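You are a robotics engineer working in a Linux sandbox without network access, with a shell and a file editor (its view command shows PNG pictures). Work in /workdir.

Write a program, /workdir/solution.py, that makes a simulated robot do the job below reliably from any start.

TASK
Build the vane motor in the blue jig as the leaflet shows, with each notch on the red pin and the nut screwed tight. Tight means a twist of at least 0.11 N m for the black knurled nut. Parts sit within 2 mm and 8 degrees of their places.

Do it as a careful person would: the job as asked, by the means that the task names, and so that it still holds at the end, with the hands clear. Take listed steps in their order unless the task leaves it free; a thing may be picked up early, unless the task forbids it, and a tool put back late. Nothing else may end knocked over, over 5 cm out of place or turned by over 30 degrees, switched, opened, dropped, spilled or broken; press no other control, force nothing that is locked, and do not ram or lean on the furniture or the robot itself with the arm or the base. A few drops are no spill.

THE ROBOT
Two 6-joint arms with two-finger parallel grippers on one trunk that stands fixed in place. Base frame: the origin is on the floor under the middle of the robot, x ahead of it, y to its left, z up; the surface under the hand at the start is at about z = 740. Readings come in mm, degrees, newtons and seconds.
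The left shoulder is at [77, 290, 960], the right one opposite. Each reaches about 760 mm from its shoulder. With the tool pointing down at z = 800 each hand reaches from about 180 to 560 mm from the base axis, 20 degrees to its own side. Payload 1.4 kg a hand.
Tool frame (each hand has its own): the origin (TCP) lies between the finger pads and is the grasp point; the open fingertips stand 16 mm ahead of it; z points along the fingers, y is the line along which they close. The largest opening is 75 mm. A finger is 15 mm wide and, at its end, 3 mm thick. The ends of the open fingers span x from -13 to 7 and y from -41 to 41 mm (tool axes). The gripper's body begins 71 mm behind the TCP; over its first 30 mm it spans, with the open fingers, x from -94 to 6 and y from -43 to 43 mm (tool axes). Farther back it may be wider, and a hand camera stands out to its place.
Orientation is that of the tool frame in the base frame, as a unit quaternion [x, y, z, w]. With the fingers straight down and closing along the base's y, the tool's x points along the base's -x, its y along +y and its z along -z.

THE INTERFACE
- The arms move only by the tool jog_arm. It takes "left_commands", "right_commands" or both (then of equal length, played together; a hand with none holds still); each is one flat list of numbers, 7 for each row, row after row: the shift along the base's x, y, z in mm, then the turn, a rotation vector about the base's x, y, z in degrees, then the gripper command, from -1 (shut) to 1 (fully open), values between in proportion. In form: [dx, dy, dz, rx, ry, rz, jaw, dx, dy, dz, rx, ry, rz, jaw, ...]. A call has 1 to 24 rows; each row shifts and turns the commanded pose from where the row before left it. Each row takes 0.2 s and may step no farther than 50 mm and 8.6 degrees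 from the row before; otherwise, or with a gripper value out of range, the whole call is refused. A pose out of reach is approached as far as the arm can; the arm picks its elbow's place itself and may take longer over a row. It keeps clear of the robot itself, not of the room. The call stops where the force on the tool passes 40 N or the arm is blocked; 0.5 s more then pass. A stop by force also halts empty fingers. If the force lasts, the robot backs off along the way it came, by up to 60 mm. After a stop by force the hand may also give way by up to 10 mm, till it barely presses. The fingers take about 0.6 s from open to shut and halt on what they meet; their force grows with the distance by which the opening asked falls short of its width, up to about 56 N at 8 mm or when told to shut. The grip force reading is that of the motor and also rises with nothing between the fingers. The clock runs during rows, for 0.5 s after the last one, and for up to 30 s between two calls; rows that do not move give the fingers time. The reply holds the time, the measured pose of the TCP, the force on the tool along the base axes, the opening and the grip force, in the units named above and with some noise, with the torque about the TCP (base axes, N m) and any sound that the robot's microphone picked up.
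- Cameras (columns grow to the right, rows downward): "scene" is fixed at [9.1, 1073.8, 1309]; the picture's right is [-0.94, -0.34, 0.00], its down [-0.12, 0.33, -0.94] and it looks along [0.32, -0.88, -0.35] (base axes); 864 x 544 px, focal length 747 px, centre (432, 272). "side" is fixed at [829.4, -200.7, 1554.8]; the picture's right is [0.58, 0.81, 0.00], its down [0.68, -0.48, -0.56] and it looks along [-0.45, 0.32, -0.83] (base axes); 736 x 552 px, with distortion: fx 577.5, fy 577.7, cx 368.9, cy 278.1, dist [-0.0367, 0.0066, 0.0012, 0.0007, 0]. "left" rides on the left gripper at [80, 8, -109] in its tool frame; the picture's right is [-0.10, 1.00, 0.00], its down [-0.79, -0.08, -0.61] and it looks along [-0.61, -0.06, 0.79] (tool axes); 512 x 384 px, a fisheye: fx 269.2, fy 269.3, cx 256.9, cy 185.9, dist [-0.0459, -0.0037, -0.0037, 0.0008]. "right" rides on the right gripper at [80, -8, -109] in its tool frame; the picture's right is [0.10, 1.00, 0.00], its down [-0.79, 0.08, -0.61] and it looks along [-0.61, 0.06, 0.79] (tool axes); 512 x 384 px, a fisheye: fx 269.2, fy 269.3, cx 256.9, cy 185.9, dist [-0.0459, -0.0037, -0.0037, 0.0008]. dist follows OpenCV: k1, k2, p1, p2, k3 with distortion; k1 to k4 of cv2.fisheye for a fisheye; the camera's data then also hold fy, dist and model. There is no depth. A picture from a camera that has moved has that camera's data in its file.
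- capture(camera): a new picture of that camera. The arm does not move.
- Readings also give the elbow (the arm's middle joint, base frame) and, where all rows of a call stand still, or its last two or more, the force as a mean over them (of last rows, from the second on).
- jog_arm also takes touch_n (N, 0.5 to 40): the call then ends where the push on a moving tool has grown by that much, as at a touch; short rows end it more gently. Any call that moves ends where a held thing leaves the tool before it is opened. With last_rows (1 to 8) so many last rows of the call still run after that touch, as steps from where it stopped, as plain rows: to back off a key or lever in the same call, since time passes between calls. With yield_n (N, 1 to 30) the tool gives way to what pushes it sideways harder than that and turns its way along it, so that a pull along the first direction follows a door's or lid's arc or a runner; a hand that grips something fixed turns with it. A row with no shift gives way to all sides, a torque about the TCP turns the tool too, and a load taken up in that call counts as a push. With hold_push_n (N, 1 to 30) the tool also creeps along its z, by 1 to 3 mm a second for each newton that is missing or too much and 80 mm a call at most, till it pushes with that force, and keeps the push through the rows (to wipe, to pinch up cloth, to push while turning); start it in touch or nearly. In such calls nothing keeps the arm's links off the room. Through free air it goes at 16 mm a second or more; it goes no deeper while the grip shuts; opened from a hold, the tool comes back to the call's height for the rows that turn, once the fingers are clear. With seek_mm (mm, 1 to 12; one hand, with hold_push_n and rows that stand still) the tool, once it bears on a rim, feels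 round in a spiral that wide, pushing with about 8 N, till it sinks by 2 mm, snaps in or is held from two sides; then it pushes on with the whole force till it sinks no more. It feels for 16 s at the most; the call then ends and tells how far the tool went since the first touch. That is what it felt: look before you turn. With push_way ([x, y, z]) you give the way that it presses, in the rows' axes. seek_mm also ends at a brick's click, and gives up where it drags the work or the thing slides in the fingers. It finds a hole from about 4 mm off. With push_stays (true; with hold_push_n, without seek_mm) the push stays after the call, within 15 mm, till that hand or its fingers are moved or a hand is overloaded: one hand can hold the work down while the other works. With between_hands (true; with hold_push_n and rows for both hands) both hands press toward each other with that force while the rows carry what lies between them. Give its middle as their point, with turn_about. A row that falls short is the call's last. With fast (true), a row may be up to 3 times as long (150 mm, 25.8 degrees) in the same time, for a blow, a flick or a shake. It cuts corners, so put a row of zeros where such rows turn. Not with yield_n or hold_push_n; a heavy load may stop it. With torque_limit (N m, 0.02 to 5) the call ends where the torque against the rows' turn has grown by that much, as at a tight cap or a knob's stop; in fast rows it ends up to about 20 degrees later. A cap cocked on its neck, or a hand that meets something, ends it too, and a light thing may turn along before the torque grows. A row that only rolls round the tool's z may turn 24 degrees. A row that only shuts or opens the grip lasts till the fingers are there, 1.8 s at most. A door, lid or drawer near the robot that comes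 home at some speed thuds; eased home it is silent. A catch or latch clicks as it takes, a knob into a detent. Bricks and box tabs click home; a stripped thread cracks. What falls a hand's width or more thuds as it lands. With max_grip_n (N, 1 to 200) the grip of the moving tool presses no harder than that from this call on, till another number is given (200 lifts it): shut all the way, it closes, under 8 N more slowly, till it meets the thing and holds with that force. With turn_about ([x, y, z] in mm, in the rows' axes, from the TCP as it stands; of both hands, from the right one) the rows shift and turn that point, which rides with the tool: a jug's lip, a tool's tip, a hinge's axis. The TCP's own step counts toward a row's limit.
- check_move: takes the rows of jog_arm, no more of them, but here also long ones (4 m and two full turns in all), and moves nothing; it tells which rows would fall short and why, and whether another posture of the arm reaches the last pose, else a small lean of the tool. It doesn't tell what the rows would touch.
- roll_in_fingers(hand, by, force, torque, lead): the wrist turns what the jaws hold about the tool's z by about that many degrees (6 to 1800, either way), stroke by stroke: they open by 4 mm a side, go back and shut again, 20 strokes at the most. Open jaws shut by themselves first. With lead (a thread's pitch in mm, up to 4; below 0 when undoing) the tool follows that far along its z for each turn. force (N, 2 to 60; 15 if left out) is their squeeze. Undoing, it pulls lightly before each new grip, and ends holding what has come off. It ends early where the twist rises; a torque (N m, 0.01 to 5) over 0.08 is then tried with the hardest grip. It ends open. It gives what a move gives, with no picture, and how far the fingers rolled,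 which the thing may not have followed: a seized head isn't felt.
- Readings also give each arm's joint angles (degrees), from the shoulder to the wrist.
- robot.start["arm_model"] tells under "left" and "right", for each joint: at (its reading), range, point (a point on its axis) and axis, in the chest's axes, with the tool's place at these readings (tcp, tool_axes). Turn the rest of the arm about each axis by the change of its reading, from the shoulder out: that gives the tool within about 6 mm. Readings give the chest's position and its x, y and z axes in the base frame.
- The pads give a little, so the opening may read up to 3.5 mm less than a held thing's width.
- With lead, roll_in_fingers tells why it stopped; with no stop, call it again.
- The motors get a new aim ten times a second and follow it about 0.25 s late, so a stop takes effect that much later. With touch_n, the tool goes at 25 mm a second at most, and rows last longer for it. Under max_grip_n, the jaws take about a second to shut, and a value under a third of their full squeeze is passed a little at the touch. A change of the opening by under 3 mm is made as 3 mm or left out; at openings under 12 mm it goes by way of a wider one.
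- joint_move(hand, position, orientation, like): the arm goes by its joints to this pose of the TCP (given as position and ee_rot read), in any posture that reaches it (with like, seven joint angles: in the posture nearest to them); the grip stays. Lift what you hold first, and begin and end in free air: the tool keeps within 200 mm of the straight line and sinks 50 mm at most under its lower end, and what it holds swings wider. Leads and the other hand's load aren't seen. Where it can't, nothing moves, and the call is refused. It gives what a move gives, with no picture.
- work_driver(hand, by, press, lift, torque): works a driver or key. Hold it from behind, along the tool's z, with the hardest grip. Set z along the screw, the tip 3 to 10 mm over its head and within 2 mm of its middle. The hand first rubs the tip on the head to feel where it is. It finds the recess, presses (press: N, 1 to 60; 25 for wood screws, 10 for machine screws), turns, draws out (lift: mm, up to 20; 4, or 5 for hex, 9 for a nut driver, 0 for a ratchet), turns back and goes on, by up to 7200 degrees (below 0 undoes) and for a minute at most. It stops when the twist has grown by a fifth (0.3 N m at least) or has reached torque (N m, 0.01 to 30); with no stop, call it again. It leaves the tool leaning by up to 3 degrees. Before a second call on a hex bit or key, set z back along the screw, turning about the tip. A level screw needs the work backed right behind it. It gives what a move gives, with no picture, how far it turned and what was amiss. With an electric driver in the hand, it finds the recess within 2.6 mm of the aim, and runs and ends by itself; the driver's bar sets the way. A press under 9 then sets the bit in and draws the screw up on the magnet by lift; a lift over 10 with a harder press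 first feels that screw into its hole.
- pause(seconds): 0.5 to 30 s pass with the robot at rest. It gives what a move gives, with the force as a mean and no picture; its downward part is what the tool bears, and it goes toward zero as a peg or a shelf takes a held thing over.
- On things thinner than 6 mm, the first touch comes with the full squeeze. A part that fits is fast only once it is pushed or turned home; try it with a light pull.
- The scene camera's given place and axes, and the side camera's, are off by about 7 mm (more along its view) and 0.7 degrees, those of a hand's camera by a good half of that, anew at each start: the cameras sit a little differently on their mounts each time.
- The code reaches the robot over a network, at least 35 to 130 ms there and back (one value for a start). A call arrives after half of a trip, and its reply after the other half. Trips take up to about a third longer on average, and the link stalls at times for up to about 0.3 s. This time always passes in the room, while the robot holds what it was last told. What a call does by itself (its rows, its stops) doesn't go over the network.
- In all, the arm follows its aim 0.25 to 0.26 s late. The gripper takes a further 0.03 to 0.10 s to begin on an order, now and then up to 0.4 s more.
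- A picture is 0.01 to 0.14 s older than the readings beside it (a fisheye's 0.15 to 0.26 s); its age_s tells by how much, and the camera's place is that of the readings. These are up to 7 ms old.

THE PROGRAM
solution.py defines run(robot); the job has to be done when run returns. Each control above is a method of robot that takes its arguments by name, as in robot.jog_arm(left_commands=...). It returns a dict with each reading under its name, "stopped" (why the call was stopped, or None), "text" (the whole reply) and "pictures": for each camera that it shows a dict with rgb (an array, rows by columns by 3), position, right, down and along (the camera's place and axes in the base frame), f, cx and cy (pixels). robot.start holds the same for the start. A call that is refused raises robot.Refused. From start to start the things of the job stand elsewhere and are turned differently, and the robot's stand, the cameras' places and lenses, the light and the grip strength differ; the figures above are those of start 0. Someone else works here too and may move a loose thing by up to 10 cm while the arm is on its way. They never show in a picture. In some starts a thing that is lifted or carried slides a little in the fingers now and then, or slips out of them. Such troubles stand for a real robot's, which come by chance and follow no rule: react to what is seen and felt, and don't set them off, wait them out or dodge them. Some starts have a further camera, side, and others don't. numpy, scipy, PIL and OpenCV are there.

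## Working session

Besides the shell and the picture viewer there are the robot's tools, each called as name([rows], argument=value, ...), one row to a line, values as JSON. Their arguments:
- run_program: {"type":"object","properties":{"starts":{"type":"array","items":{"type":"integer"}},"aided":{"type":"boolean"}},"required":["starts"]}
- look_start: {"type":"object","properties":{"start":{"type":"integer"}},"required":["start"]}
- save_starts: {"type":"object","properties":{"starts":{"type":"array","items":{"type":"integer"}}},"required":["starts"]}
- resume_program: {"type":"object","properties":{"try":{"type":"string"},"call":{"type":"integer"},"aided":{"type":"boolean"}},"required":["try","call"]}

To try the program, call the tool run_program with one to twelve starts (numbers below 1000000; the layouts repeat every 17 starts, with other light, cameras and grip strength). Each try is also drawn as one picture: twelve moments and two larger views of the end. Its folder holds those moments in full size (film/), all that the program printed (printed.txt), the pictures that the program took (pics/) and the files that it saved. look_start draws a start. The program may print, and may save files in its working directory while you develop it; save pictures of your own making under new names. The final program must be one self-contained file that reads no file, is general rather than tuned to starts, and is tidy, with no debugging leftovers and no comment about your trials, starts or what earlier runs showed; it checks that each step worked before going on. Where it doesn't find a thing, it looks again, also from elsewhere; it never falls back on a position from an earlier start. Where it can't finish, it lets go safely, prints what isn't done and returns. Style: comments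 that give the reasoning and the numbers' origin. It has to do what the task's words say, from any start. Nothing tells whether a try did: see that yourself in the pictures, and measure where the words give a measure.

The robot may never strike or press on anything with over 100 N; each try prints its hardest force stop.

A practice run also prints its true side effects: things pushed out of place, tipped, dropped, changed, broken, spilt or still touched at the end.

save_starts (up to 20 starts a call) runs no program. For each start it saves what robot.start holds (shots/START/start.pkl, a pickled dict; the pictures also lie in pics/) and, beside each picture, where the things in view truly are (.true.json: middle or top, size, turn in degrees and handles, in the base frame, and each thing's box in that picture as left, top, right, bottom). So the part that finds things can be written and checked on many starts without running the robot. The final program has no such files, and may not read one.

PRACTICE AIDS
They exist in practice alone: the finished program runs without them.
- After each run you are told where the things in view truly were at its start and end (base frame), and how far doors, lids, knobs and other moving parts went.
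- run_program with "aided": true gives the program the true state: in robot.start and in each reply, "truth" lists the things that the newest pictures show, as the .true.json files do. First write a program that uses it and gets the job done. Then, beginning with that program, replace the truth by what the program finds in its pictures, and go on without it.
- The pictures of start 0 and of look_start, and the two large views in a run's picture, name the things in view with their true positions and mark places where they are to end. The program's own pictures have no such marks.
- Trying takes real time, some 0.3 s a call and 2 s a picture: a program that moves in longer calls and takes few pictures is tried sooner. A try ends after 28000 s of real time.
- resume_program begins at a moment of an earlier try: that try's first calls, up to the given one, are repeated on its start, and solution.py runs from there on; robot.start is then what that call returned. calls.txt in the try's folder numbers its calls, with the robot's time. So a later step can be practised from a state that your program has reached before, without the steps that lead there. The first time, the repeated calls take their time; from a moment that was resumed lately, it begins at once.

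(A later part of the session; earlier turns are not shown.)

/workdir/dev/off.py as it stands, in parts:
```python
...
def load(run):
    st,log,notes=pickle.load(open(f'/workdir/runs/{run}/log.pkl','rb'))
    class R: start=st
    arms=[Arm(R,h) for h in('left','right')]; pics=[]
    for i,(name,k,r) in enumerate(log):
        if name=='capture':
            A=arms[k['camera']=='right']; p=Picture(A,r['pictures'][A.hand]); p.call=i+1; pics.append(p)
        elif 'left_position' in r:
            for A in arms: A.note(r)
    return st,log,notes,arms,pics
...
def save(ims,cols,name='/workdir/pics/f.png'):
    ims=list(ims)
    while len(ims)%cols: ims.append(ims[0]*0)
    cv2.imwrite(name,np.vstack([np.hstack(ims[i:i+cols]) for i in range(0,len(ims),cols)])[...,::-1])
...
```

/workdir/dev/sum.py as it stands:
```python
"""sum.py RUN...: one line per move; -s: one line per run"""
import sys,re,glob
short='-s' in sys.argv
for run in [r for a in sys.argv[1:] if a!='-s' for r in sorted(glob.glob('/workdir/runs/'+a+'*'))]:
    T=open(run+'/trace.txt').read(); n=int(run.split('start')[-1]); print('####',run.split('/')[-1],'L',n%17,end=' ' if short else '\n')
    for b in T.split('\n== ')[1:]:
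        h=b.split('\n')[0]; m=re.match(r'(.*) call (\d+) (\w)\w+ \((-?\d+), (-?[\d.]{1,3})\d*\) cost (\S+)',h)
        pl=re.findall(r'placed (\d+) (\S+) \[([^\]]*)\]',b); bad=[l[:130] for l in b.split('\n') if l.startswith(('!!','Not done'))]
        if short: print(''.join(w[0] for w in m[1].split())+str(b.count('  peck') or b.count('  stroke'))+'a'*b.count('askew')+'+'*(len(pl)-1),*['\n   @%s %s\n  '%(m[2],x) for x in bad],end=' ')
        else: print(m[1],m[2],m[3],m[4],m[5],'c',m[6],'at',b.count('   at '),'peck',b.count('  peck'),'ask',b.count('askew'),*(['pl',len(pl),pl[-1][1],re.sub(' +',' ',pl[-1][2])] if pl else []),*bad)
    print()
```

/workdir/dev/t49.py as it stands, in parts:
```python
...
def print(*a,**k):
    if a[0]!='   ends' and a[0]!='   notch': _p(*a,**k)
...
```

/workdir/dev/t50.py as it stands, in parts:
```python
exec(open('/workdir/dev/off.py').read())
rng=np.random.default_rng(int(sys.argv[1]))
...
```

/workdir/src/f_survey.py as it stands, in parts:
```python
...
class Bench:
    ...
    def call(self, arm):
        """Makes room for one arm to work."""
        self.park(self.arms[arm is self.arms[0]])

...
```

run_program(starts=[200,201,202,203,204,205,206,207,208,209,210,211], aided=true)

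```text
start 200: the program ran to its end; ended at 193 s after 69 calls; force stops 0; side effects: none; picture: runs/032_start200/film.png
truly, at the start (base frame, mm): ball bearing middle [284.0, 2.0, 744.0], turned 87.0 degrees; bronze end plate middle [397.0, 245.0, 745.0], turned -79.0 degrees; ball bearing middle [527.0, 96.0, 744.0], turned -107.0 degrees; bronze end plate middle [540.0, 275.0, 745.0], turned -90.0 degrees; dark motor cylinder middle [331.0, 142.0, 752.0], turned 61.0 degrees; slotted rotor middle [501.0, 274.0, 778.0], turned 125.0 degrees; fibre vane middle [456.0, 32.0, 755.0], turned -89.0 degrees; fibre vane middle [422.0, 31.0, 755.0], turned -89.0 degrees; fibre vane middle [388.0, 31.0, 755.0], turned -89.0 degrees; fibre vane middle [354.0, 30.0, 755.0], turned -89.0 degrees; black knurled nut middle [538.0, 151.0, 748.0], turned -71.0 degrees; nylon parts holder middle [434.0, 31.0, 756.0], turned 91.0 degrees; fine P400 sanding disc middle [540.0, 423.0, 761.0], turned 115.0 degrees; leaflet middle [692.0, 90.0, 873.0], turned -88.0 degrees
truly, at the end (base frame, mm): ball bearing middle [284.0, 2.0, 744.0], turned 87.0 degrees; bronze end plate middle [397.0, 245.0, 745.0], turned -79.0 degrees; ball bearing middle [527.0, 96.0, 744.0], turned -107.0 degrees; bronze end plate middle [540.0, 275.0, 745.0], turned -90.0 degrees; dark motor cylinder middle [331.0, 142.0, 752.0], turned 61.0 degrees; slotted rotor middle [501.0, 274.0, 778.0], turned 125.0 degrees; fibre vane middle [456.0, 32.0, 755.0], turned -89.0 degrees; fibre vane middle [422.0, 31.0, 755.0], turned -89.0 degrees; fibre vane middle [388.0, 31.0, 755.0], turned -89.0 degrees; fibre vane middle [354.0, 30.0, 755.0], turned -89.0 degrees; black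 knurled nut middle [538.0, 151.0, 748.0], turned -71.0 degrees; yellow-taped bundle middle [135.0, -430.0, 758.0], turned -179.0 degrees; red-taped bundle middle [65.0, -430.0, 758.0], turned -180.0 degrees; fine P400 sanding disc middle [540.0, 423.0, 761.0], turned 115.0 degrees; blue tray middle [370.0, 622.0, 771.0], turned -90.0 degrees; nylon parts holder middle [434.0, 31.0, 756.0], turned 91.0 degrees
Not done: fit the bearing, fit the lower plate, fit the rotor, fit the cylinder, fit the vane, fit the vane, fit the vane, fit the vane, fit the upper plate, fit the bearing, fit the nut, tighten the nut. Stopped because the upper plate is not in sight.
calls 69 cpu 77

start 201: the program ran to its end; ended at 927 s after 464 calls; force stops 0; side effects: none; picture: runs/032_start201/film.png
truly, at the start (base frame, mm): ball bearing middle [597.0, 179.0, 744.0], turned -121.0 degrees; bronze end plate middle [352.0, 271.0, 745.0], turned -86.0 degrees; ball bearing middle [339.0, 17.0, 744.0], turned -105.0 degrees; bronze end plate middle [557.0, 274.0, 745.0], turned -85.0 degrees; dark motor cylinder middle [391.0, 164.0, 752.0], turned -112.0 degrees; slotted rotor middle [525.0, 201.0, 778.0], turned 169.0 degrees; fibre vane middle [525.0, -4.0, 755.0], turned -74.0 degrees; fibre vane middle [492.0, -13.0, 755.0], turned -74.0 degrees; fibre vane middle [459.0, -22.0, 755.0], turned -74.0 degrees; fibre vane middle [427.0, -32.0, 755.0], turned -74.0 degrees; black knurled nut middle [568.0, -126.0, 748.0], turned 11.0 degrees; yellow-taped bundle middle [185.0, -430.0, 758.0], turned -179.0 degrees; red-taped bundle middle [115.0, -430.0, 758.0], turned -180.0 degrees; blue tray middle [420.0, 622.0, 771.0], turned -90.0 degrees;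 blue-taped bundle middle [45.0, -430.0, 758.0], turned 179.0 degrees; fine P400 sanding disc middle [590.0, 423.0, 761.0], turned 115.0 degrees
truly, at the end (base frame, mm): ball bearing middle [500.0, 150.0, 807.0], turned -34.0 degrees; bronze end plate middle [500.0, 150.0, 769.0], turned -90.0 degrees; ball bearing middle [500.0, 150.0, 765.0], turned -16.0 degrees; bronze end plate middle [500.0, 150.0, 803.0], turned -88.0 degrees; dark motor cylinder middle [500.0, 150.0, 786.0], turned -91.0 degrees; slotted rotor middle [500.0, 150.0, 786.0], turned 176.0 degrees; fibre vane middle [483.0, 152.0, 785.0], turned -4.0 degrees; fibre vane middle [501.0, 166.0, 785.0], turned 86.0 degrees; fibre vane middle [515.0, 149.0, 785.0], turned -4.0 degrees; fibre vane middle [499.0, 135.0, 785.0], turned -94.0 degrees; black knurled nut middle [500.0, 150.0, 819.0], turned 101.0 degrees; yellow-taped bundle middle [185.0, -430.0, 758.0], turned -179.0 degrees; red-taped bundle middle [115.0, -430.0, 758.0], turned -180.0 degrees; blue-taped bundle middle [45.0, -430.0, 758.0], turned 179.0 degrees; blue tray middle [420.0, 622.0, 771.0], turned -90.0 degrees; fine P400 sanding disc middle [590.0, 423.0, 761.0], turned 115.0 degrees
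calls 464 cpu 139

start 202: the program ran to its end; ended at 813 s after 441 calls; force stops 0; side effects: none; picture: runs/032_start202/film.png
truly, at the start (base frame, mm): ball bearing middle [301.0, -20.0, 744.0], turned -74.0 degrees; bronze end plate middle [338.0, 224.0, 745.0], turned -100.0 degrees; ball bearing middle [352.0, -192.0, 744.0], turned -75.0 degrees; bronze end plate middle [512.0, 182.0, 745.0], turned 41.0 degrees; dark motor cylinder middle [325.0, 137.0, 752.0], turned -95.0 degrees; slotted rotor middle [436.0, -112.0, 778.0], turned 30.0 degrees; fibre vane middle [481.0, -20.0, 755.0], turned -78.0 degrees; fibre vane middle [448.0, -27.0, 755.0], turned -78.0 degrees; fibre vane middle [414.0, -35.0, 755.0], turned -78.0 degrees; fibre vane middle [381.0, -42.0, 755.0], turned -78.0 degrees; black knurled nut middle [554.0, -119.0, 748.0], turned -174.0 degrees; nylon parts holder middle [459.0, -25.0, 756.0], turned 102.0 degrees; fine P400 sanding disc middle [540.0, 373.0, 761.0], turned 115.0 degrees; leaflet middle [701.0, -20.0, 873.0], turned -90.0 degrees
truly, at the end (base frame, mm): ball bearing middle [450.0, 100.0, 765.0], turned 17.0 degrees; bronze end plate middle [450.0, 100.0, 769.0], turned -90.0 degrees; ball bearing middle [450.0, 100.0, 807.0], turned 13.0 degrees; bronze end plate middle [450.0, 100.0, 803.0], turned -90.0 degrees; dark motor cylinder middle [451.0, 100.0, 786.0], turned -90.0 degrees; slotted rotor middle [450.0, 100.0, 786.0], turned -4.0 degrees; fibre vane middle [434.0, 102.0, 785.0], turned 176.0 degrees; fibre vane middle [449.0, 85.0, 785.0], turned -94.0 degrees; fibre vane middle [466.0, 99.0, 785.0], turned -4.0 degrees; fibre vane middle [451.0, 115.0, 785.0],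 turned 86.0 degrees; black knurled nut middle [450.0, 100.0, 819.0], turned 152.0 degrees; yellow-taped bundle middle [135.0, -480.0, 758.0], turned -179.0 degrees; red-taped bundle middle [65.0, -480.0, 758.0], turned -180.0 degrees; blue tray middle [370.0, 572.0, 771.0], turned -90.0 degrees; fine P400 sanding disc middle [540.0, 373.0, 761.0], turned 115.0 degrees; wooden bar holder middle [553.0, 572.0, 768.0], turned -90.0 degrees
truly, parts that move: brown tube carton left bottom flap turns from 90 (shut) to 0 (open) degrees: 0 at the start, 0 to 0 on the way, 0 at the end
calls 441 cpu 115

start 203: the program ran to its end; ended at 781 s after 372 calls; force stops 0; side effects: none; picture: runs/032_start203/film.png
truly, at the start (base frame, mm): ball bearing middle [471.0, 80.0, 744.0], turned -60.0 degrees; bronze end plate middle [257.0, 227.0, 745.0], turned -89.0 degrees; ball bearing middle [226.0, 4.0, 744.0], turned -119.0 degrees; bronze end plate middle [341.0, 296.0, 745.0], turned 99.0 degrees; dark motor cylinder middle [476.0, 163.0, 752.0], turned -170.0 degrees; slotted rotor middle [393.0, -98.0, 778.0], turned 179.0 degrees; fibre vane middle [403.0, -14.0, 755.0], turned -81.0 degrees; fibre vane middle [369.0, -19.0, 755.0], turned -81.0 degrees; fibre vane middle [336.0, -24.0, 755.0], turned -81.0 degrees; fibre vane middle [302.0, -29.0, 755.0], turned -81.0 degrees; black knurled nut middle [276.0, 113.0, 748.0], turned 69.0 degrees; yellow-taped bundle middle [85.0, -430.0, 758.0], turned -179.0 degrees; fine P400 sanding disc middle [490.0, 423.0, 761.0], turned 115.0 degrees; red-taped bundle middle [15.0, -430.0, 758.0], turned -180.0 degrees; nylon parts holder middle [381.0, -18.0, 756.0], turned 99.0 degrees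; leaflet middle [635.0, 98.0, 873.0], turned -94.0 degrees
truly, at the end (base frame, mm): ball bearing middle [400.0, 150.0, 765.0], turned 105.0 degrees; bronze end plate middle [400.0, 150.0, 769.0], turned -90.0 degrees; ball bearing middle [400.0, 150.0, 807.0], turned 52.0 degrees; bronze end plate middle [400.0, 150.0, 803.0], turned -91.0 degrees; dark motor cylinder middle [399.0, 150.0, 786.0], turned -90.0 degrees; slotted rotor middle [400.0, 150.0, 786.0], turned -4.0 degrees; fibre vane middle [383.0, 152.0, 785.0], turned -4.0 degrees; fibre vane middle [401.0, 165.0, 785.0], turned 86.0 degrees; fibre vane middle [415.0, 149.0, 785.0], turned -4.0 degrees; fibre vane middle [399.0, 135.0, 785.0], turned -94.0 degrees; black knurled nut middle [400.0, 150.0, 819.0], turned 156.0 degrees; yellow-taped bundle middle [85.0, -430.0, 758.0], turned -179.0 degrees; fine P400 sanding disc middle [490.0, 423.0, 761.0], turned 115.0 degrees; red-taped bundle middle [15.0, -430.0, 758.0], turned -180.0 degrees; blue tray middle [320.0, 622.0, 771.0], turned -90.0 degrees; nylon parts holder middle [382.0, -17.0, 756.0], turned 98.0 degrees
calls 372 cpu 123

start 204: the program ran to its end; ended at 1255 s after 686 calls; force stops 0; side effects: none; picture: runs/032_start204/film.png
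truly, at the start (base frame, mm): ball bearing middle [503.0, -141.0, 744.0], turned -51.0 degrees; bronze end plate middle [451.0, 224.0, 745.0], turned -91.0 degrees; ball bearing middle [331.0, -7.0, 744.0], turned 112.0 degrees; bronze end plate middle [552.0, 177.0, 745.0], turned -141.0 degrees; dark motor cylinder middle [399.0, 75.0, 752.0], turned 69.0 degrees; slotted rotor middle [322.0, 137.0, 778.0], turned -178.0 degrees; fibre vane middle [543.0, -56.0, 755.0], turned -102.0 degrees; fibre vane middle [510.0, -49.0, 755.0], turned -102.0 degrees; fibre vane middle [477.0, -42.0, 755.0], turned -102.0 degrees; fibre vane middle [443.0, -35.0, 755.0], turned -102.0 degrees; black knurled nut middle [581.0, -177.0, 748.0], turned 7.0 degrees; blue tray middle [420.0, 572.0, 771.0], turned -90.0 degrees; nylon parts holder middle [522.0, -52.0, 756.0], turned 78.0 degrees; fine P400 sanding disc middle [590.0, 373.0, 761.0], turned 115.0 degrees; wooden bar holder middle [603.0, 572.0, 768.0], turned -90.0 degrees
truly, at the end (base frame, mm): ball bearing middle [500.0, 100.0, 807.0], turned 41.0 degrees; bronze end plate middle [500.0, 100.0, 769.0], turned -90.0 degrees; ball bearing middle [500.0, 100.0, 765.0], turned -157.0 degrees; bronze end plate middle [500.0, 100.0, 803.0], turned -89.0 degrees; dark motor cylinder middle [500.0, 100.0, 786.0], turned -87.0 degrees; slotted rotor middle [500.0, 100.0, 786.0], turned -90.0 degrees; fibre vane middle [500.0, 81.0, 785.0], turned -90.0 degrees; fibre vane middle [484.0, 100.0, 785.0], turned 180.0 degrees; fibre vane middle [500.0, 115.0, 785.0], turned -90.0 degrees; fibre vane middle [515.0, 100.0, 785.0], turned 0.0 degrees; black knurled nut middle [501.0, 100.0, 819.0], turned 1.0 degrees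; yellow-taped bundle middle [185.0, -480.0, 758.0], turned -179.0 degrees; red-taped bundle middle [115.0, -480.0, 758.0], turned -180.0 degrees; blue-taped bundle middle [45.0, -480.0, 758.0], turned 179.0 degrees; blue tray middle [420.0, 572.0, 771.0], turned -90.0 degrees; fine P400 sanding disc middle [590.0, 373.0, 761.0], turned 115.0 degrees
Not done: fit the nut, tighten the nut. Stopped because the fingers shut without the nut.
calls 686 cpu 217

start 205: the program ran to its end; ended at 887 s after 432 calls; force stops 0; side effects: none; picture: runs/032_start205/film.png
truly, at the start (base frame, mm): ball bearing middle [321.0, -99.0, 744.0], turned -117.0 degrees; bronze end plate middle [358.0, 225.0, 745.0], turned -86.0 degrees; ball bearing middle [454.0, -171.0, 744.0], turned 55.0 degrees; bronze end plate middle [586.0, 158.0, 745.0], turned -17.0 degrees; dark motor cylinder middle [395.0, 93.0, 752.0], turned -53.0 degrees; slotted rotor middle [578.0, -128.0, 778.0], turned 1.0 degrees; fibre vane middle [525.0, -30.0, 755.0], turned -91.0 degrees; fibre vane middle [491.0, -29.0, 755.0], turned -91.0 degrees; fibre vane middle [457.0, -28.0, 755.0], turned -91.0 degrees; fibre vane middle [423.0, -27.0, 755.0], turned -91.0 degrees; black knurled nut middle [495.0, 192.0, 748.0], turned 79.0 degrees; blue tray middle [420.0, 572.0, 771.0], turned -90.0 degrees; nylon parts holder middle [503.0, -29.0, 756.0], turned 89.0 degrees; fine P400 sanding disc middle [590.0, 373.0, 761.0], turned 115.0 degrees; wooden bar holder middle [603.0, 572.0, 768.0], turned -90.0 degrees
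truly, at the end (base frame, mm): ball bearing middle [500.0, 100.0, 765.0], turned 95.0 degrees; bronze end plate middle [500.0, 100.0, 769.0], turned -90.0 degrees; ball bearing middle [500.0, 100.0, 807.0], turned 146.0 degrees; bronze end plate middle [500.0, 100.0, 803.0], turned -88.0 degrees; dark motor cylinder middle [501.0, 100.0, 786.0], turned -90.0 degrees; slotted rotor middle [500.0, 100.0, 786.0], turned 86.0 degrees; fibre vane middle [498.0, 82.0, 785.0], turned -93.0 degrees; fibre vane middle [484.0, 101.0, 785.0], turned 176.0 degrees; fibre vane middle [515.0, 99.0, 785.0], turned -4.0 degrees; fibre vane middle [501.0, 116.0, 785.0], turned 88.0 degrees; black knurled nut middle [500.0, 100.0, 819.0], turned -151.0 degrees; yellow-taped bundle middle [185.0, -480.0, 758.0], turned -179.0 degrees; red-taped bundle middle [115.0, -480.0, 758.0], turned -180.0 degrees; blue-taped bundle middle [45.0, -480.0, 758.0], turned 179.0 degrees; blue tray middle [420.0, 572.0, 771.0], turned -90.0 degrees; fine P400 sanding disc middle [590.0, 373.0, 761.0], turned 115.0 degrees
calls 432 cpu 134

start 206: the program ran to its end; ended at 1111 s after 670 calls; force stops 0; side effects: none; picture: runs/032_start206/film.png
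truly, at the start (base frame, mm): ball bearing middle [606.0, -93.0, 744.0], turned 19.0 degrees; bronze end plate middle [458.0, 66.0, 745.0], turned -85.0 degrees; ball bearing middle [370.0, -82.0, 744.0], turned -81.0 degrees; bronze end plate middle [595.0, 93.0, 745.0], turned -5.0 degrees; dark motor cylinder middle [571.0, 9.0, 752.0], turned 49.0 degrees; slotted rotor middle [380.0, 1.0, 778.0], turned 178.0 degrees; fibre vane middle [495.0, -202.0, 755.0], turned -109.0 degrees; fibre vane middle [463.0, -190.0, 755.0], turned -109.0 degrees; fibre vane middle [431.0, -179.0, 755.0], turned -109.0 degrees; fibre vane middle [399.0, -168.0, 755.0], turned -109.0 degrees; black knurled nut middle [487.0, -297.0, 748.0], turned 28.0 degrees; blue tray middle [420.0, 422.0, 771.0], turned -90.0 degrees; nylon parts holder middle [475.0, -194.0, 756.0], turned 71.0 degrees; wooden bar holder middle [603.0, 422.0, 768.0], turned -90.0 degrees; fine P400 sanding disc middle [590.0, 223.0, 761.0], turned 115.0 degrees
truly, at the end (base frame, mm): ball bearing middle [500.0, -50.0, 807.0], turned 118.0 degrees; bronze end plate middle [500.0, -50.0, 769.0], turned -90.0 degrees; ball bearing middle [500.0, -50.0, 765.0], turned 10.0 degrees; bronze end plate middle [500.0, -50.0, 803.0], turned -90.0 degrees; dark motor cylinder middle [499.0, -50.0, 786.0], turned -90.0 degrees; slotted rotor middle [500.0, -50.0, 786.0], turned -94.0 degrees; fibre vane middle [514.0, -51.0, 785.0], turned 176.0 degrees; fibre vane middle [499.0, -66.0, 785.0], turned 86.0 degrees; fibre vane middle [483.0, -49.0, 785.0], turned 176.0 degrees; fibre vane middle [501.0, -35.0, 785.0], turned -94.0 degrees; black knurled nut middle [500.0, -50.0, 819.0], turned -165.0 degrees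; blue tray middle [420.0, 422.0, 771.0], turned -90.0 degrees; nylon parts holder middle [473.0, -194.0, 756.0], turned 71.0 degrees; yellow-taped bundle middle [185.0, -630.0, 758.0], turned -179.0 degrees; red-taped bundle middle [115.0, -630.0, 758.0], turned -180.0 degrees; fine P400 sanding disc middle [590.0, 223.0, 761.0], turned 115.0 degrees
calls 670 cpu 145

start 207: the program ran to its end; ended at 820 s after 429 calls; force stops 0; side effects: none; picture: runs/032_start207/film.png
truly, at the start (base frame, mm): ball bearing middle [430.0, -280.0, 744.0], turned 125.0 degrees; bronze end plate middle [443.0, 110.0, 745.0], turned -68.0 degrees; ball bearing middle [545.0, 40.0, 744.0], turned -153.0 degrees; bronze end plate middle [527.0, 127.0, 745.0], turned -89.0 degrees; dark motor cylinder middle [376.0, -5.0, 752.0], turned -25.0 degrees; slotted rotor middle [296.0, -176.0, 778.0], turned -91.0 degrees; fibre vane middle [454.0, -170.0, 755.0], turned -88.0 degrees; fibre vane middle [420.0, -172.0, 755.0], turned -88.0 degrees; fibre vane middle [386.0, -173.0, 755.0], turned -88.0 degrees; fibre vane middle [352.0, -174.0, 755.0], turned -88.0 degrees; black knurled nut middle [272.0, -35.0, 748.0], turned 94.0 degrees; blue tray middle [370.0, 472.0, 771.0], turned -90.0 degrees; nylon parts holder middle [432.0, -171.0, 756.0], turned 92.0 degrees; wooden bar holder middle [553.0, 472.0, 768.0], turned -90.0 degrees; fine P400 sanding disc middle [540.0, 273.0, 761.0], turned 115.0 degrees
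truly, at the end (base frame, mm): ball bearing middle [450.0, 0.0, 765.0], turned -145.0 degrees; bronze end plate middle [450.0, 0.0, 769.0], turned -90.0 degrees; ball bearing middle [450.0, 0.0, 807.0], turned -61.0 degrees; bronze end plate middle [450.0, 0.0, 803.0], turned -90.0 degrees; dark motor cylinder middle [451.0, 0.0, 786.0], turned -90.0 degrees; slotted rotor middle [450.0, 0.0, 786.0], turned -94.0 degrees; fibre vane middle [465.0, -1.0, 785.0], turned 177.0 degrees; fibre vane middle [449.0, -19.0, 785.0], turned -93.0 degrees; fibre vane middle [434.0, 1.0, 785.0], turned 177.0 degrees; fibre vane middle [451.0, 15.0, 785.0], turned -93.0 degrees; black knurled nut middle [450.0, 0.0, 819.0], turned -179.0 degrees; blue tray middle [370.0, 472.0, 771.0], turned -90.0 degrees; nylon parts holder middle [431.0, -171.0, 756.0], turned 92.0 degrees; yellow-taped bundle middle [135.0, -580.0, 758.0], turned -179.0 degrees; fine P400 sanding disc middle [540.0, 273.0, 761.0], turned 115.0 degrees; red-taped bundle middle [65.0, -580.0, 758.0], turned -180.0 degrees
calls 429 cpu 114

start 208: the program ran to its end; ended at 742 s after 368 calls; force stops 0; side effects: none; picture: runs/032_start208/film.png
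truly, at the start (base frame, mm): ball bearing middle [433.0, 141.0, 744.0], turned -159.0 degrees; bronze end plate middle [339.0, 217.0, 745.0], turned -75.0 degrees; ball bearing middle [319.0, -101.0, 744.0], turned 79.0 degrees; bronze end plate middle [438.0, 221.0, 745.0], turned -95.0 degrees; dark motor cylinder middle [193.0, 15.0, 752.0], turned -112.0 degrees; slotted rotor middle [246.0, 108.0, 778.0], turned -23.0 degrees; fibre vane middle [369.0, -33.0, 755.0], turned -97.0 degrees; fibre vane middle [335.0, -28.0, 755.0], turned -97.0 degrees; fibre vane middle [301.0, -24.0, 755.0], turned -97.0 degrees; fibre vane middle [267.0, -20.0, 755.0], turned -97.0 degrees; black knurled nut middle [256.0, -117.0, 748.0], turned -57.0 degrees; nylon parts holder middle [347.0, -30.0, 756.0], turned 83.0 degrees; fine P400 sanding disc middle [440.0, 373.0, 761.0], turned 115.0 degrees; leaflet middle [597.0, 3.0, 873.0], turned -91.0 degrees; medium P240 sanding disc middle [585.0, 369.0, 761.0], turned 95.0 degrees
truly, at the end (base frame, mm): ball bearing middle [350.0, 100.0, 765.0], turned -163.0 degrees; bronze end plate middle [350.0, 100.0, 769.0], turned -90.0 degrees; ball bearing middle [350.0, 100.0, 807.0], turned 172.0 degrees; bronze end plate middle [350.0, 100.0, 803.0], turned -90.0 degrees; dark motor cylinder middle [349.0, 100.0, 786.0], turned -94.0 degrees; slotted rotor middle [350.0, 100.0, 786.0], turned -4.0 degrees; fibre vane middle [364.0, 99.0, 785.0], turned -4.0 degrees; fibre vane middle [334.0, 102.0, 785.0], turned -4.0 degrees; fibre vane middle [349.0, 86.0, 785.0], turned -93.0 degrees; fibre vane middle [351.0, 115.0, 785.0], turned -94.0 degrees; black knurled nut middle [350.0, 100.0, 819.0], turned 31.0 degrees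; fine P400 sanding disc middle [440.0, 373.0, 761.0], turned 115.0 degrees; blue tray middle [270.0, 572.0, 771.0], turned -90.0 degrees; yellow-taped bundle middle [35.0, -480.0, 758.0], turned -179.0 degrees; wooden bar holder middle [453.0, 572.0, 768.0], turned -90.0 degrees; medium P240 sanding disc middle [585.0, 369.0, 761.0], turned 95.0 degrees
calls 368 cpu 115

start 209: the program ran to its end; ended at 801 s after 390 calls; force stops 0; side effects: none; picture: runs/032_start209/film.png
truly, at the start (base frame, mm): ball bearing middle [287.0, -116.0, 744.0], turned -13.0 degrees; bronze end plate middle [238.0, 113.0, 745.0], turned -105.0 degrees; ball bearing middle [279.0, -53.0, 744.0], turned 36.0 degrees; bronze end plate middle [324.0, 98.0, 745.0], turned 91.0 degrees; dark motor cylinder middle [466.0, 198.0, 752.0], turned 36.0 degrees; slotted rotor middle [459.0, -118.0, 778.0], turned -125.0 degrees; fibre vane middle [454.0, -12.0, 755.0], turned -76.0 degrees; fibre vane middle [421.0, -20.0, 755.0], turned -76.0 degrees; fibre vane middle [389.0, -28.0, 755.0], turned -76.0 degrees; fibre vane middle [356.0, -37.0, 755.0], turned -76.0 degrees; black knurled nut middle [421.0, -213.0, 748.0], turned -34.0 degrees; nylon parts holder middle [433.0, -17.0, 756.0], turned 104.0 degrees; leaflet middle [651.0, -18.0, 873.0], turned -89.0 degrees; fine P400 sanding disc middle [490.0, 373.0, 761.0], turned 115.0 degrees
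truly, at the end (base frame, mm): ball bearing middle [400.0, 100.0, 807.0], turned 78.0 degrees; bronze end plate middle [400.0, 100.0, 769.0], turned -90.0 degrees; ball bearing middle [400.0, 100.0, 765.0], turned 127.0 degrees; bronze end plate middle [400.0, 100.0, 803.0], turned -89.0 degrees; dark motor cylinder middle [400.0, 100.0, 786.0], turned -90.0 degrees; slotted rotor middle [400.0, 100.0, 786.0], turned -94.0 degrees; fibre vane middle [383.0, 102.0, 785.0], turned -4.0 degrees; fibre vane middle [415.0, 99.0, 785.0], turned -4.0 degrees; fibre vane middle [399.0, 85.0, 785.0], turned -94.0 degrees; fibre vane middle [401.0, 115.0, 785.0], turned 86.0 degrees; black knurled nut middle [400.0, 100.0, 819.0], turned 54.0 degrees; yellow-taped bundle middle [85.0, -480.0, 758.0], turned -179.0 degrees; fine P400 sanding disc middle [490.0, 373.0, 761.0], turned 115.0 degrees; blue tray middle [320.0, 572.0, 771.0], turned -90.0 degrees; red-taped bundle middle [15.0, -480.0, 758.0], turned -180.0 degrees; wooden bar holder middle [503.0, 572.0, 768.0], turned -90.0 degrees
calls 390 cpu 124

start 210: the program ran to its end; ended at 826 s after 411 calls; force stops 0; side effects: none; picture: runs/032_start210/film.png
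truly, at the start (base frame, mm): ball bearing middle [396.0, -180.0, 744.0], turned -59.0 degrees; bronze end plate middle [478.0, 164.0, 745.0], turned -105.0 degrees; ball bearing middle [591.0, 11.0, 744.0], turned -156.0 degrees; bronze end plate middle [591.0, 98.0, 745.0], turned 57.0 degrees; dark motor cylinder middle [308.0, 115.0, 752.0], turned 87.0 degrees; slotted rotor middle [486.0, -214.0, 778.0], turned -144.0 degrees; fibre vane middle [458.0, -73.0, 755.0], turned -96.0 degrees; fibre vane middle [424.0, -69.0, 755.0], turned -96.0 degrees; fibre vane middle [390.0, -65.0, 755.0], turned -96.0 degrees; fibre vane middle [357.0, -62.0, 755.0], turned -96.0 degrees; black knurled nut middle [422.0, 96.0, 748.0], turned 16.0 degrees; nylon parts holder middle [436.0, -71.0, 756.0], turned 84.0 degrees
truly, at the end (base frame, mm): ball bearing middle [500.0, 50.0, 765.0], turned -124.0 degrees; bronze end plate middle [500.0, 49.0, 769.0], turned -89.0 degrees; ball bearing middle [500.0, 50.0, 807.0], turned -67.0 degrees; bronze end plate middle [500.0, 50.0, 803.0], turned -89.0 degrees; dark motor cylinder middle [501.0, 50.0, 786.0], turned -90.0 degrees; slotted rotor middle [500.0, 50.0, 786.0], turned -94.0 degrees; fibre vane middle [484.0, 51.0, 785.0], turned 176.0 degrees; fibre vane middle [516.0, 49.0, 785.0], turned -3.0 degrees; fibre vane middle [499.0, 35.0, 785.0], turned -94.0 degrees; fibre vane middle [501.0, 66.0, 785.0], turned 86.0 degrees; black knurled nut middle [500.0, 50.0, 819.0], turned -119.0 degrees; yellow-taped bundle middle [185.0, -530.0, 758.0], turned -179.0 degrees; red-taped bundle middle [115.0, -530.0, 758.0], turned -180.0 degrees; blue tray middle [420.0, 522.0, 771.0], turned -90.0 degrees; blue-taped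 bundle middle [45.0, -530.0, 758.0], turned 179.0 degrees; fine P400 sanding disc middle [590.0, 323.0, 761.0], turned 115.0 degrees
calls 411 cpu 126

start 211: the program ran to its end; ended at 784 s after 367 calls; force stops 0; side effects: none; picture: runs/032_start211/film.png
truly, at the start (base frame, mm): ball bearing middle [543.0, 148.0, 744.0], turned -94.0 degrees; bronze end plate middle [439.0, 205.0, 745.0], turned -78.0 degrees; ball bearing middle [372.0, 25.0, 744.0], turned -138.0 degrees; bronze end plate middle [540.0, 63.0, 745.0], turned 125.0 degrees; dark motor cylinder middle [273.0, 35.0, 752.0], turned -19.0 degrees; slotted rotor middle [362.0, 47.0, 778.0], turned 123.0 degrees; fibre vane middle [477.0, -74.0, 755.0], turned -102.0 degrees; fibre vane middle [444.0, -67.0, 755.0], turned -102.0 degrees; fibre vane middle [411.0, -60.0, 755.0], turned -102.0 degrees; fibre vane middle [377.0, -53.0, 755.0], turned -102.0 degrees; black knurled nut middle [387.0, -198.0, 748.0], turned 153.0 degrees; blue tray middle [370.0, 572.0, 771.0], turned -90.0 degrees; nylon parts holder middle [456.0, -70.0, 756.0], turned 78.0 degrees; fine P400 sanding disc middle [540.0, 373.0, 761.0], turned 115.0 degrees; wooden bar holder middle [553.0, 572.0, 768.0], turned -90.0 degrees; yellow-taped bundle middle [135.0, -480.0, 758.0], turned -179.0 degrees
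truly, at the end (base frame, mm): ball bearing middle [450.0, 100.0, 765.0], turned -100.0 degrees; bronze end plate middle [450.0, 100.0, 769.0], turned -90.0 degrees; ball bearing middle [450.0, 100.0, 807.0], turned -49.0 degrees; bronze end plate middle [450.0, 100.0, 803.0], turned -89.0 degrees; dark motor cylinder middle [450.0, 100.0, 786.0], turned -90.0 degrees; slotted rotor middle [450.0, 100.0, 786.0], turned 176.0 degrees; fibre vane middle [448.0, 84.0, 785.0], turned -94.0 degrees; fibre vane middle [433.0, 102.0, 785.0], turned 176.0 degrees; fibre vane middle [464.0, 99.0, 785.0], turned -4.0 degrees; fibre vane middle [451.0, 115.0, 785.0], turned 86.0 degrees; black knurled nut middle [450.0, 100.0, 819.0], turned -122.0 degrees; yellow-taped bundle middle [135.0, -480.0, 758.0], turned -179.0 degrees; red-taped bundle middle [65.0, -480.0, 758.0], turned -180.0 degrees; blue tray middle [370.0, 572.0, 771.0], turned -90.0 degrees; fine P400 sanding disc middle [540.0, 373.0, 761.0], turned 115.0 degrees; nylon parts holder middle [454.0, -69.0, 756.0], turned 78.0 degrees
calls 367 cpu 123
```

```bash
cd /workdir; python3 dev/sum.py -s 032 | cut -c1-170; grep -n 'plate' runs/032_start200/trace.txt | cut -c1-150
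```

```text
#### 032_start200 L 13 
#### 032_start201 L 14 b2aaa 
   @36 !! the bearing sits askew in the fingers
   b1 lp1 r1 c1 v1+ v3+ v1 v0 v5 up1 b1 n0 n1aa s13 
#### 032_start202 L 15 b1 lp1 r1 c1a v1+ v3 v1+ v1 up1 b1 n1a s17 
#### 032_start203 L 16 b1 lp1 r1 c1 v1+ v1+ v2+ v1 up1 b0 b1 n0 n0 
   @248 !! the nut is not where it was
   n1+ s12 
#### 032_start204 L 0 b1 lp0 
   @55 !! the lower plate is not where it was
   lp0 
   @67 !! STOP call 75 stopped in row 6 (left hand): the held thing left the tool; the comman []
   
   @67 !! the left arm fell short: stopped in row 6 (left hand): the held thing left the tool; the commanded pose is now the measured one
   lp1 r1 c1 v1 v1+ v7a v2a up0 up1 b0 b1 n0 
   @346 !! STOP call 358 stopped in row 7 (right hand): the held thing left the tool; the comma []
   
   @346 !! the right arm fell short: stopped in row 7 (right hand): the held thing left the tool; the commanded pose is now the measured o
   n0 n1a+++ 
   @390 !! the nut does not lie home
   n2aaa 
   @421 !! the nut sits askew in the fingers
   n1+++ 
   @449 !! the nut does not lie home
   n4aa 
   @479 !! the nut sits askew in the fingers
   n1aa+++ 
   @504 !! the nut does not lie home
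   n7aaaaa 
   @540 !! the nut sits askew in the fingers
   n1+++ 
   @580 !! the nut does not lie home
   n4aaaaaa 
   @609 !! the nut sits askew in the fingers
   n1+++ 
   @646 !! the nut does not lie home
   n0 
   @676 Not done: fit the nut, tighten the nut. Stopped because the fingers shut without the nut.
   
#### 032_start205 L 1 b1 lp1 r0 r1 c1 v2+ v2+ v1 v2 
   @219 !! adrift 231 [ 3.   0.  16.4  0.8 -1.2  0.4] [ 34.  66.  35.  58.  62. -48.]
   up1 b0 b1a n2++ s12 
#### 032_start206 L 2 b1 lp1 r1a c0 c1 v1 v2++ v19++ v1 up0 up0 
   @373 !! STOP call 382 stopped in row 6 (right hand): the held thing left the tool; the comma []
   
   @373 !! the right arm fell short: stopped in row 6 (right hand): the held thing left the tool; the commanded pose is now the measured o
   up1 b1 n2++ s15 
   @477 !! adrift 620 [ 3.6  2.9 11.5  0.6 -0.9  0.3] [  32.   59.   43.   79.   82. -114.]
   
   @477 !! the fingers shut without the nut
   
   @477 !! the fingers shut without the nut
   
   @477 !! adrift 658 [ 4.5  3.5 11.5  0.8 -0.9  0. ] [  31.   59.   43.   78.   82. -114.]
   
#### 032_start207 L 3 b1 lp1 r1 c1 v1+ v2+ v1 v1 up1 b1 n1 s16 
#### 032_start208 L 4 b1 lp1 r1 c0 c1 v1 v1 v1 v1+ up1 b1 n1 s12 
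#### 032_start209 L 5 b1 lp1 r2 c0 
   @103 !! the cylinder is not where it was
   c1 v1+ v1 v1+ v1 up0 up1 b1 n1 s12 
#### 032_start210 L 6 b1 lp1 r0 r1 c1 v1+ v1 v1+ v1 up0 up1 b1 n1 s13 
#### 032_start211 L 7 b1 lp1 r1 c1 v1 v2+ v1 v1 up1 b1 n1 s13 
23:     lower plate [400. 250.] 0.74 [(0.87, 102), (0.88, 101)] 1.45
26:     lower plate [544.  278.5] 0.32 [(0.69, -147), (0.6, -164)] 0.51
29:     lower plate [257.5 353.5] 0.12 [(0.52, 0), (0.37, -36)] 0.34
32:     upper plate [544.  278.5] 0.32 [(0.67, -147), (0.63, -165)] 0.42
35:     upper plate [257.5 353.5] 0.12 [(0.52, 0), (0.38, -38)] -0.21
55:     lower plate [400. 250.] 0.74 [(0.89, 102), (0.87, 102)] 1.49
58:     lower plate [544.  278.5] 0.32 [(0.47, -145), (0.44, -143)] 0.42
61:     lower plate [257.5 352. ] 0.15 [(0.33, -43), (0.45, -15)] 0.35
64:     upper plate [544.  278.5] 0.32 [(0.45, -142), (0.42, -143)] 0.07
67:     upper plate [257.5 352. ] 0.15 [(0.32, -41), (0.43, -123)] -0.29
68:Not done: fit the bearing, fit the lower plate, fit the rotor, fit the cylinder, fit the vane, fit the vane, fit the vane, fit the vane, fit the up
```

```bash
cd /workdir; cat > dev/t51.py <<'E'
exec(open('/workdir/dev/off.py').read())
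# t51.py RUN call... : raw pictures side by side
run=sys.argv[1]; st,log,notes=pickle.load(open(f'/workdir/runs/{run}/log.pkl','rb')); ims=[]
for c in map(int,sys.argv[2:]):
    while log[c-1][0]!='capture': c+=1
    k,r=log[c-1][1:]; im=r['pictures'][k['camera']]['rgb'][:300].copy(); cv2.putText(im,str(c),(5,20),0,.6,(255,255,0),2); ims.append(im)
save(ims,min(3,len(ims)))
E
python3 dev/t51.py 032_start200 3 5 7 9 11 13; python3 - <<'E'
import pickle
for run in ('026_start149','016_start115','032_start200'):
    st,log,notes=pickle.load(open(f'/workdir/runs/{run}/log.pkl','rb'))
    S={(t['name'][:12],tuple(t['centre']),t['tilt']) for _,_,r in log[:35] for t in r.get('truth',[]) if 'rotor' in t['name'] or 'plate' in t['name']}
    print(run,sorted(S))
E
```

```text
026_start149 [('bronze end p', (397.0, 245.0, 745.0), 180), ('bronze end p', (540.0, 275.0, 745.0), 0), ('slotted roto', (501.0, 274.0, 778.0), 0)]
016_start115 [('bronze end p', (397.0, 245.0, 745.0), 180), ('bronze end p', (540.0, 275.0, 745.0), 0), ('slotted roto', (501.0, 274.0, 778.0), 0)]
032_start200 [('bronze end p', (397.0, 245.0, 745.0), 180), ('bronze end p', (540.0, 275.0, 745.0), 0), ('slotted roto', (501.0, 274.0, 778.0), 0)]
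```

View /workdir/pics/f.png

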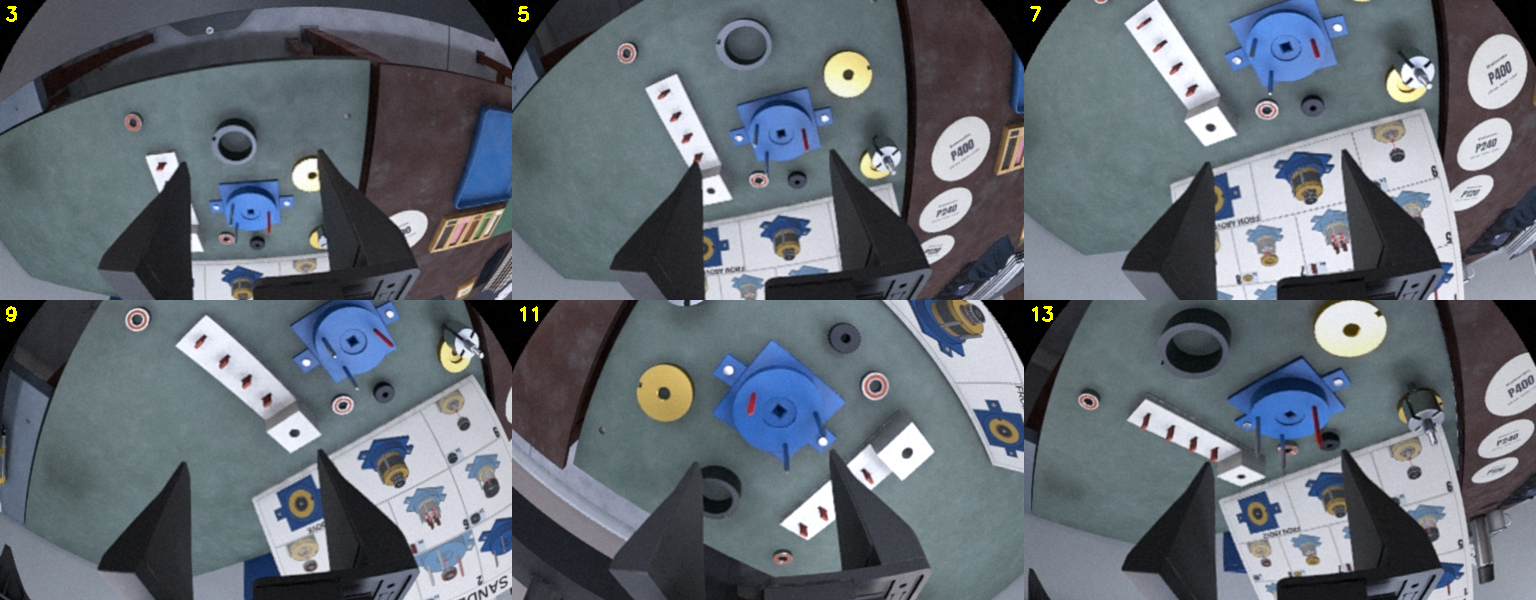

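```bash
cd /workdir; awk '/== nut call 346/,/== nut call 421/' runs/032_start204/trace.txt | grep -v 'notch\|^   cal' | cut -c1-150 | head -50; python3 - <<'E'
import pickle
st,log,notes=pickle.load(open(f'/workdir/runs/032_start204/log.pkl','rb')); last=None
for i,(n,k,r) in enumerate(log[340:425]):
    for t in r.get('truth',[]):
        if 'nut' in t['name'] and (v:=(t['centre'],t['tilt']))!=last: print(i+341,v,end='; '); last=v
print(); print(log[357][2]['text'][:600])
E
python3 dev/t51.py 032_start204 349 353 357 361 372 395
```

```text
== nut call 346 right (30, 3.5) cost 3.5 at [ 571. -172.] to [491. 101. 819.] yaws [-48, 42]
   felt 118 0.64 [ 0.6 -1.2 -1.8  0.   0.1  0. ] level 739.2 [-1.6, -0.8, 3.5]
   at [ 1.   1.7 -0.2] [ 0.1 -0.4  0.3]
   gripped 25.4 55.9
   held 85 0.69 [-1.  -0.1 -0.6  0.1  0.3 -0.1] total [ 0.2 -0.1 -1.4  0.6  0.5  0.2]  0.69
!! STOP call 358 stopped in row 7 (right hand): the held thing left the tool; the comma []
Trying again, because the right arm fell short: stopped in row 7 (right hand): the held thing left the tool; the commanded pose is now the measured on
!! the right arm fell short: stopped in row 7 (right hand): the held thing left the tool; the commanded pose is now the measured one
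     nut [ 542.5 -209. ] 0.41 [(0.75, 0), (0.35, 0)] 0.46
     nut [484.  25.] 0.24 [(0.63, 0), (0.46, 0)] 0.28
     nut [454.  46.] 0.2 [(0.35, 0), (0.0, 0)] -0.12
     nut [ 542.5 -213.5] 0.45 [(0.75, 0), (0.7, 0)] 0.68
     nut [484.  25.] 0.24 [(0.63, 0), (0.46, 0)] 0.28
     nut [454.  46.] 0.2 [(0.35, 0), (0.0, 0)] -0.12
== nut call 373 right (0, 1.0) cost 3.2 at [ 544. -212.] to [352.   4. 740.] yaws [102, 102]
   felt 100 0.37 [ 0.7 -1.2  2.7 -0.   0.   0. ] level 739.2 [-5.6, -0.4, 6.2]
   at [ 1.2 -0.3 -0.8] [-0.   0.   0.1]
   gripped 25.7 56.4
   held 68 0.49 [-1.  -0.1 -0.6 -0.   0.5  0. ] total [ 1.  -0.1 -1.1 -0.1  0.6  0.1]  0.49
   held 68 0.52 [-1.1 -0.1 -0.6 -0.   0.3  0. ] total [ 0.9 -0.1 -1.1 -0.1  0.3  0.1] anew 0.47
  set down [-2.  -1.5 -1.8 -0.3  0.4  0.1] [-2.0, -2.6, 3.7] [ 50.  52.  81.  47.  88. -53.]
== nut call 390 left (0, 1.0) cost 0.1 at [350.   3.] to [491. 101. 819.] yaws [0, 90]
   felt 100 0.49 [-2.5 -0.3  3.5  0.  -0.  -0. ] level 742.1 [-0.6, 0.8, 7.1]
   at [ 1.9 -1.3  0.1] [-0.1  0.   0.1]
   gripped 25.1 56.1
   held 72 0.7 [-0.8 -0.  -0.5 -0.2  0.7  0.1] total [ 2.1 -0.   0.1 -0.4  0.8  0.2]  0.7
   held 68 0.7 [-0.1  0.  -0.   0.1  1.2 -0.1] total [ 2.1  0.   0.1 -0.2  2.   0.2]  0.69
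   jig 407 0.83 [-0.  -0.4 -0.8  0.5 -0.1  0.2] tilt 0.51
   held 69 0.62 [-0.1  0.  -0.   0.1  1.3 -0. ] total [ 2.1  0.   0.1 -0.3  2.   0.2]  0.61
   jig 414 0.83 [-0.9 -2.2 -0.1  0.1  0.1 -0.4] tilt 0.55
  over 5 [ 2.  -3.6  9.6 -0.5  0.3  0.8] [0. 0.] askew 
   held 68 0.62 [-0.1  0.1 -0.   0.1  1.3 -0.1] total [ 2.1  0.1  0.1 -0.2  2.1  0.2]  0.6
   jig 402 0.86 [ 0.8  1.6  0.3  0.2 -0.1  0.2] tilt 0.79
  over 5 [-0.6  0.5  7.4  0.   0.5 -0. ] [0. 0.]  
  peck [ 0.6  0.6 -2.8  0.7 -0.   0. ] [-4.6, 1.6, -1.0]
   held 66 0.61 [-0.1  0.2 -0.   0.1  1.2 -0.1] total [ 2.   0.2  0.1 -0.3  2.   0.2]  0.58
   jig 430 0.83 [-0.4  0.5  0.2  0.2  0.2 -0.1] tilt 0.93
   jig 418 0.83 [ 0.  -0.4  0.4 -0.1  0.1  0.1] tilt 0.84
  placed 108 0.38 [-0.2 -0.1  1.7 -0.3 -0.4 -0. ] [([500.0, 100.0, 819.0], 13.0, 180)]
   jig 363 0.9 [ 0.6 -1.1  1.4 -0.9  0.2 -0.4] tilt 0.27
  placed 94 0.42 [-0.7  0.1  0.9 -0.2 -1.   0. ] [([500.0, 100.0, 819.0], 13.0, 180)]
   jig 326 0.88 [-0.8  2.8 -0.6 -0.   0.   0.6] tilt 0.31
  placed 116 0.4 [ 0.3  0.1  5.3  0.   1.8 -0. ] [([500.0, 100.0, 819.0], 13.0, 180)]
   jig 352 0.91 [ 0.5  0.2 -2.1  0.9 -0.3 -0.4] tilt 0.77
  placed 97 0.34 [-0.1 -0.2 -0.4  0.6 -0.4  0. ] [([500.0, 100.0, 819.0], 13.0, 180)]
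Trying again, because the nut does not lie home.
!! the nut does not lie home
== nut call 421 left (0, 1.0) cost 0.1 at [490. 100.] to [491. 101. 819.] yaws [-132, -132]
341 ([581.0, -177.0, 748.0], 0); 356 ([582.0, -175.0, 748.0], 0); 358 ([554.0, -213.0, 748.0], 180); 387 ([358.0, 4.0, 760.0], 180); 388 ([357.0, 2.0, 748.0], 179); 400 ([358.0, 0.0, 748.0], 180); 402 ([502.0, 100.0, 856.0], 179); 404 ([503.0, 102.0, 841.0], 178); 406 ([501.0, 98.0, 849.0], 178); 407 ([499.0, 99.0, 839.0], 178); 409 ([500.0, 99.0, 829.0], 177); 411 ([500.0, 100.0, 819.0], 180); 
clock: 633.7
left_position: [262.0, 330.6, 951.3]
left_ee_rot: [0.021, 0.999, 0.0, 0.024]
left_ft_force: [0.3, -0.2, 0.2]
left_ft_torque: [-0.02, -0.01, 0.03]
left_grip_width: 75.1
left_finger_force: 0.1
left_joint angles: [-6.9, -7.5, 0.0, 117.6, 67.2, 89.6, -9.3]
left_elbow: [46.1, 297.9, 1221.9]
right_position: [580.8, -152.8, 866.9]
right_ee_rot: [0.349, 0.902, -0.073, 0.244]
right_ft_force: [3.6, 1.5, 1.7]
right_ft_torque: [-0.01, 0.0, 0.05]
right_grip_width: 0.0
right_finger_force: 35.9
right_joint angles: [19.5, 56.4, 0.0, 47.8, 58.8, 114.5, 58.1]
right_elbow: [286.0, -219.8, 1106.1]
ri
```

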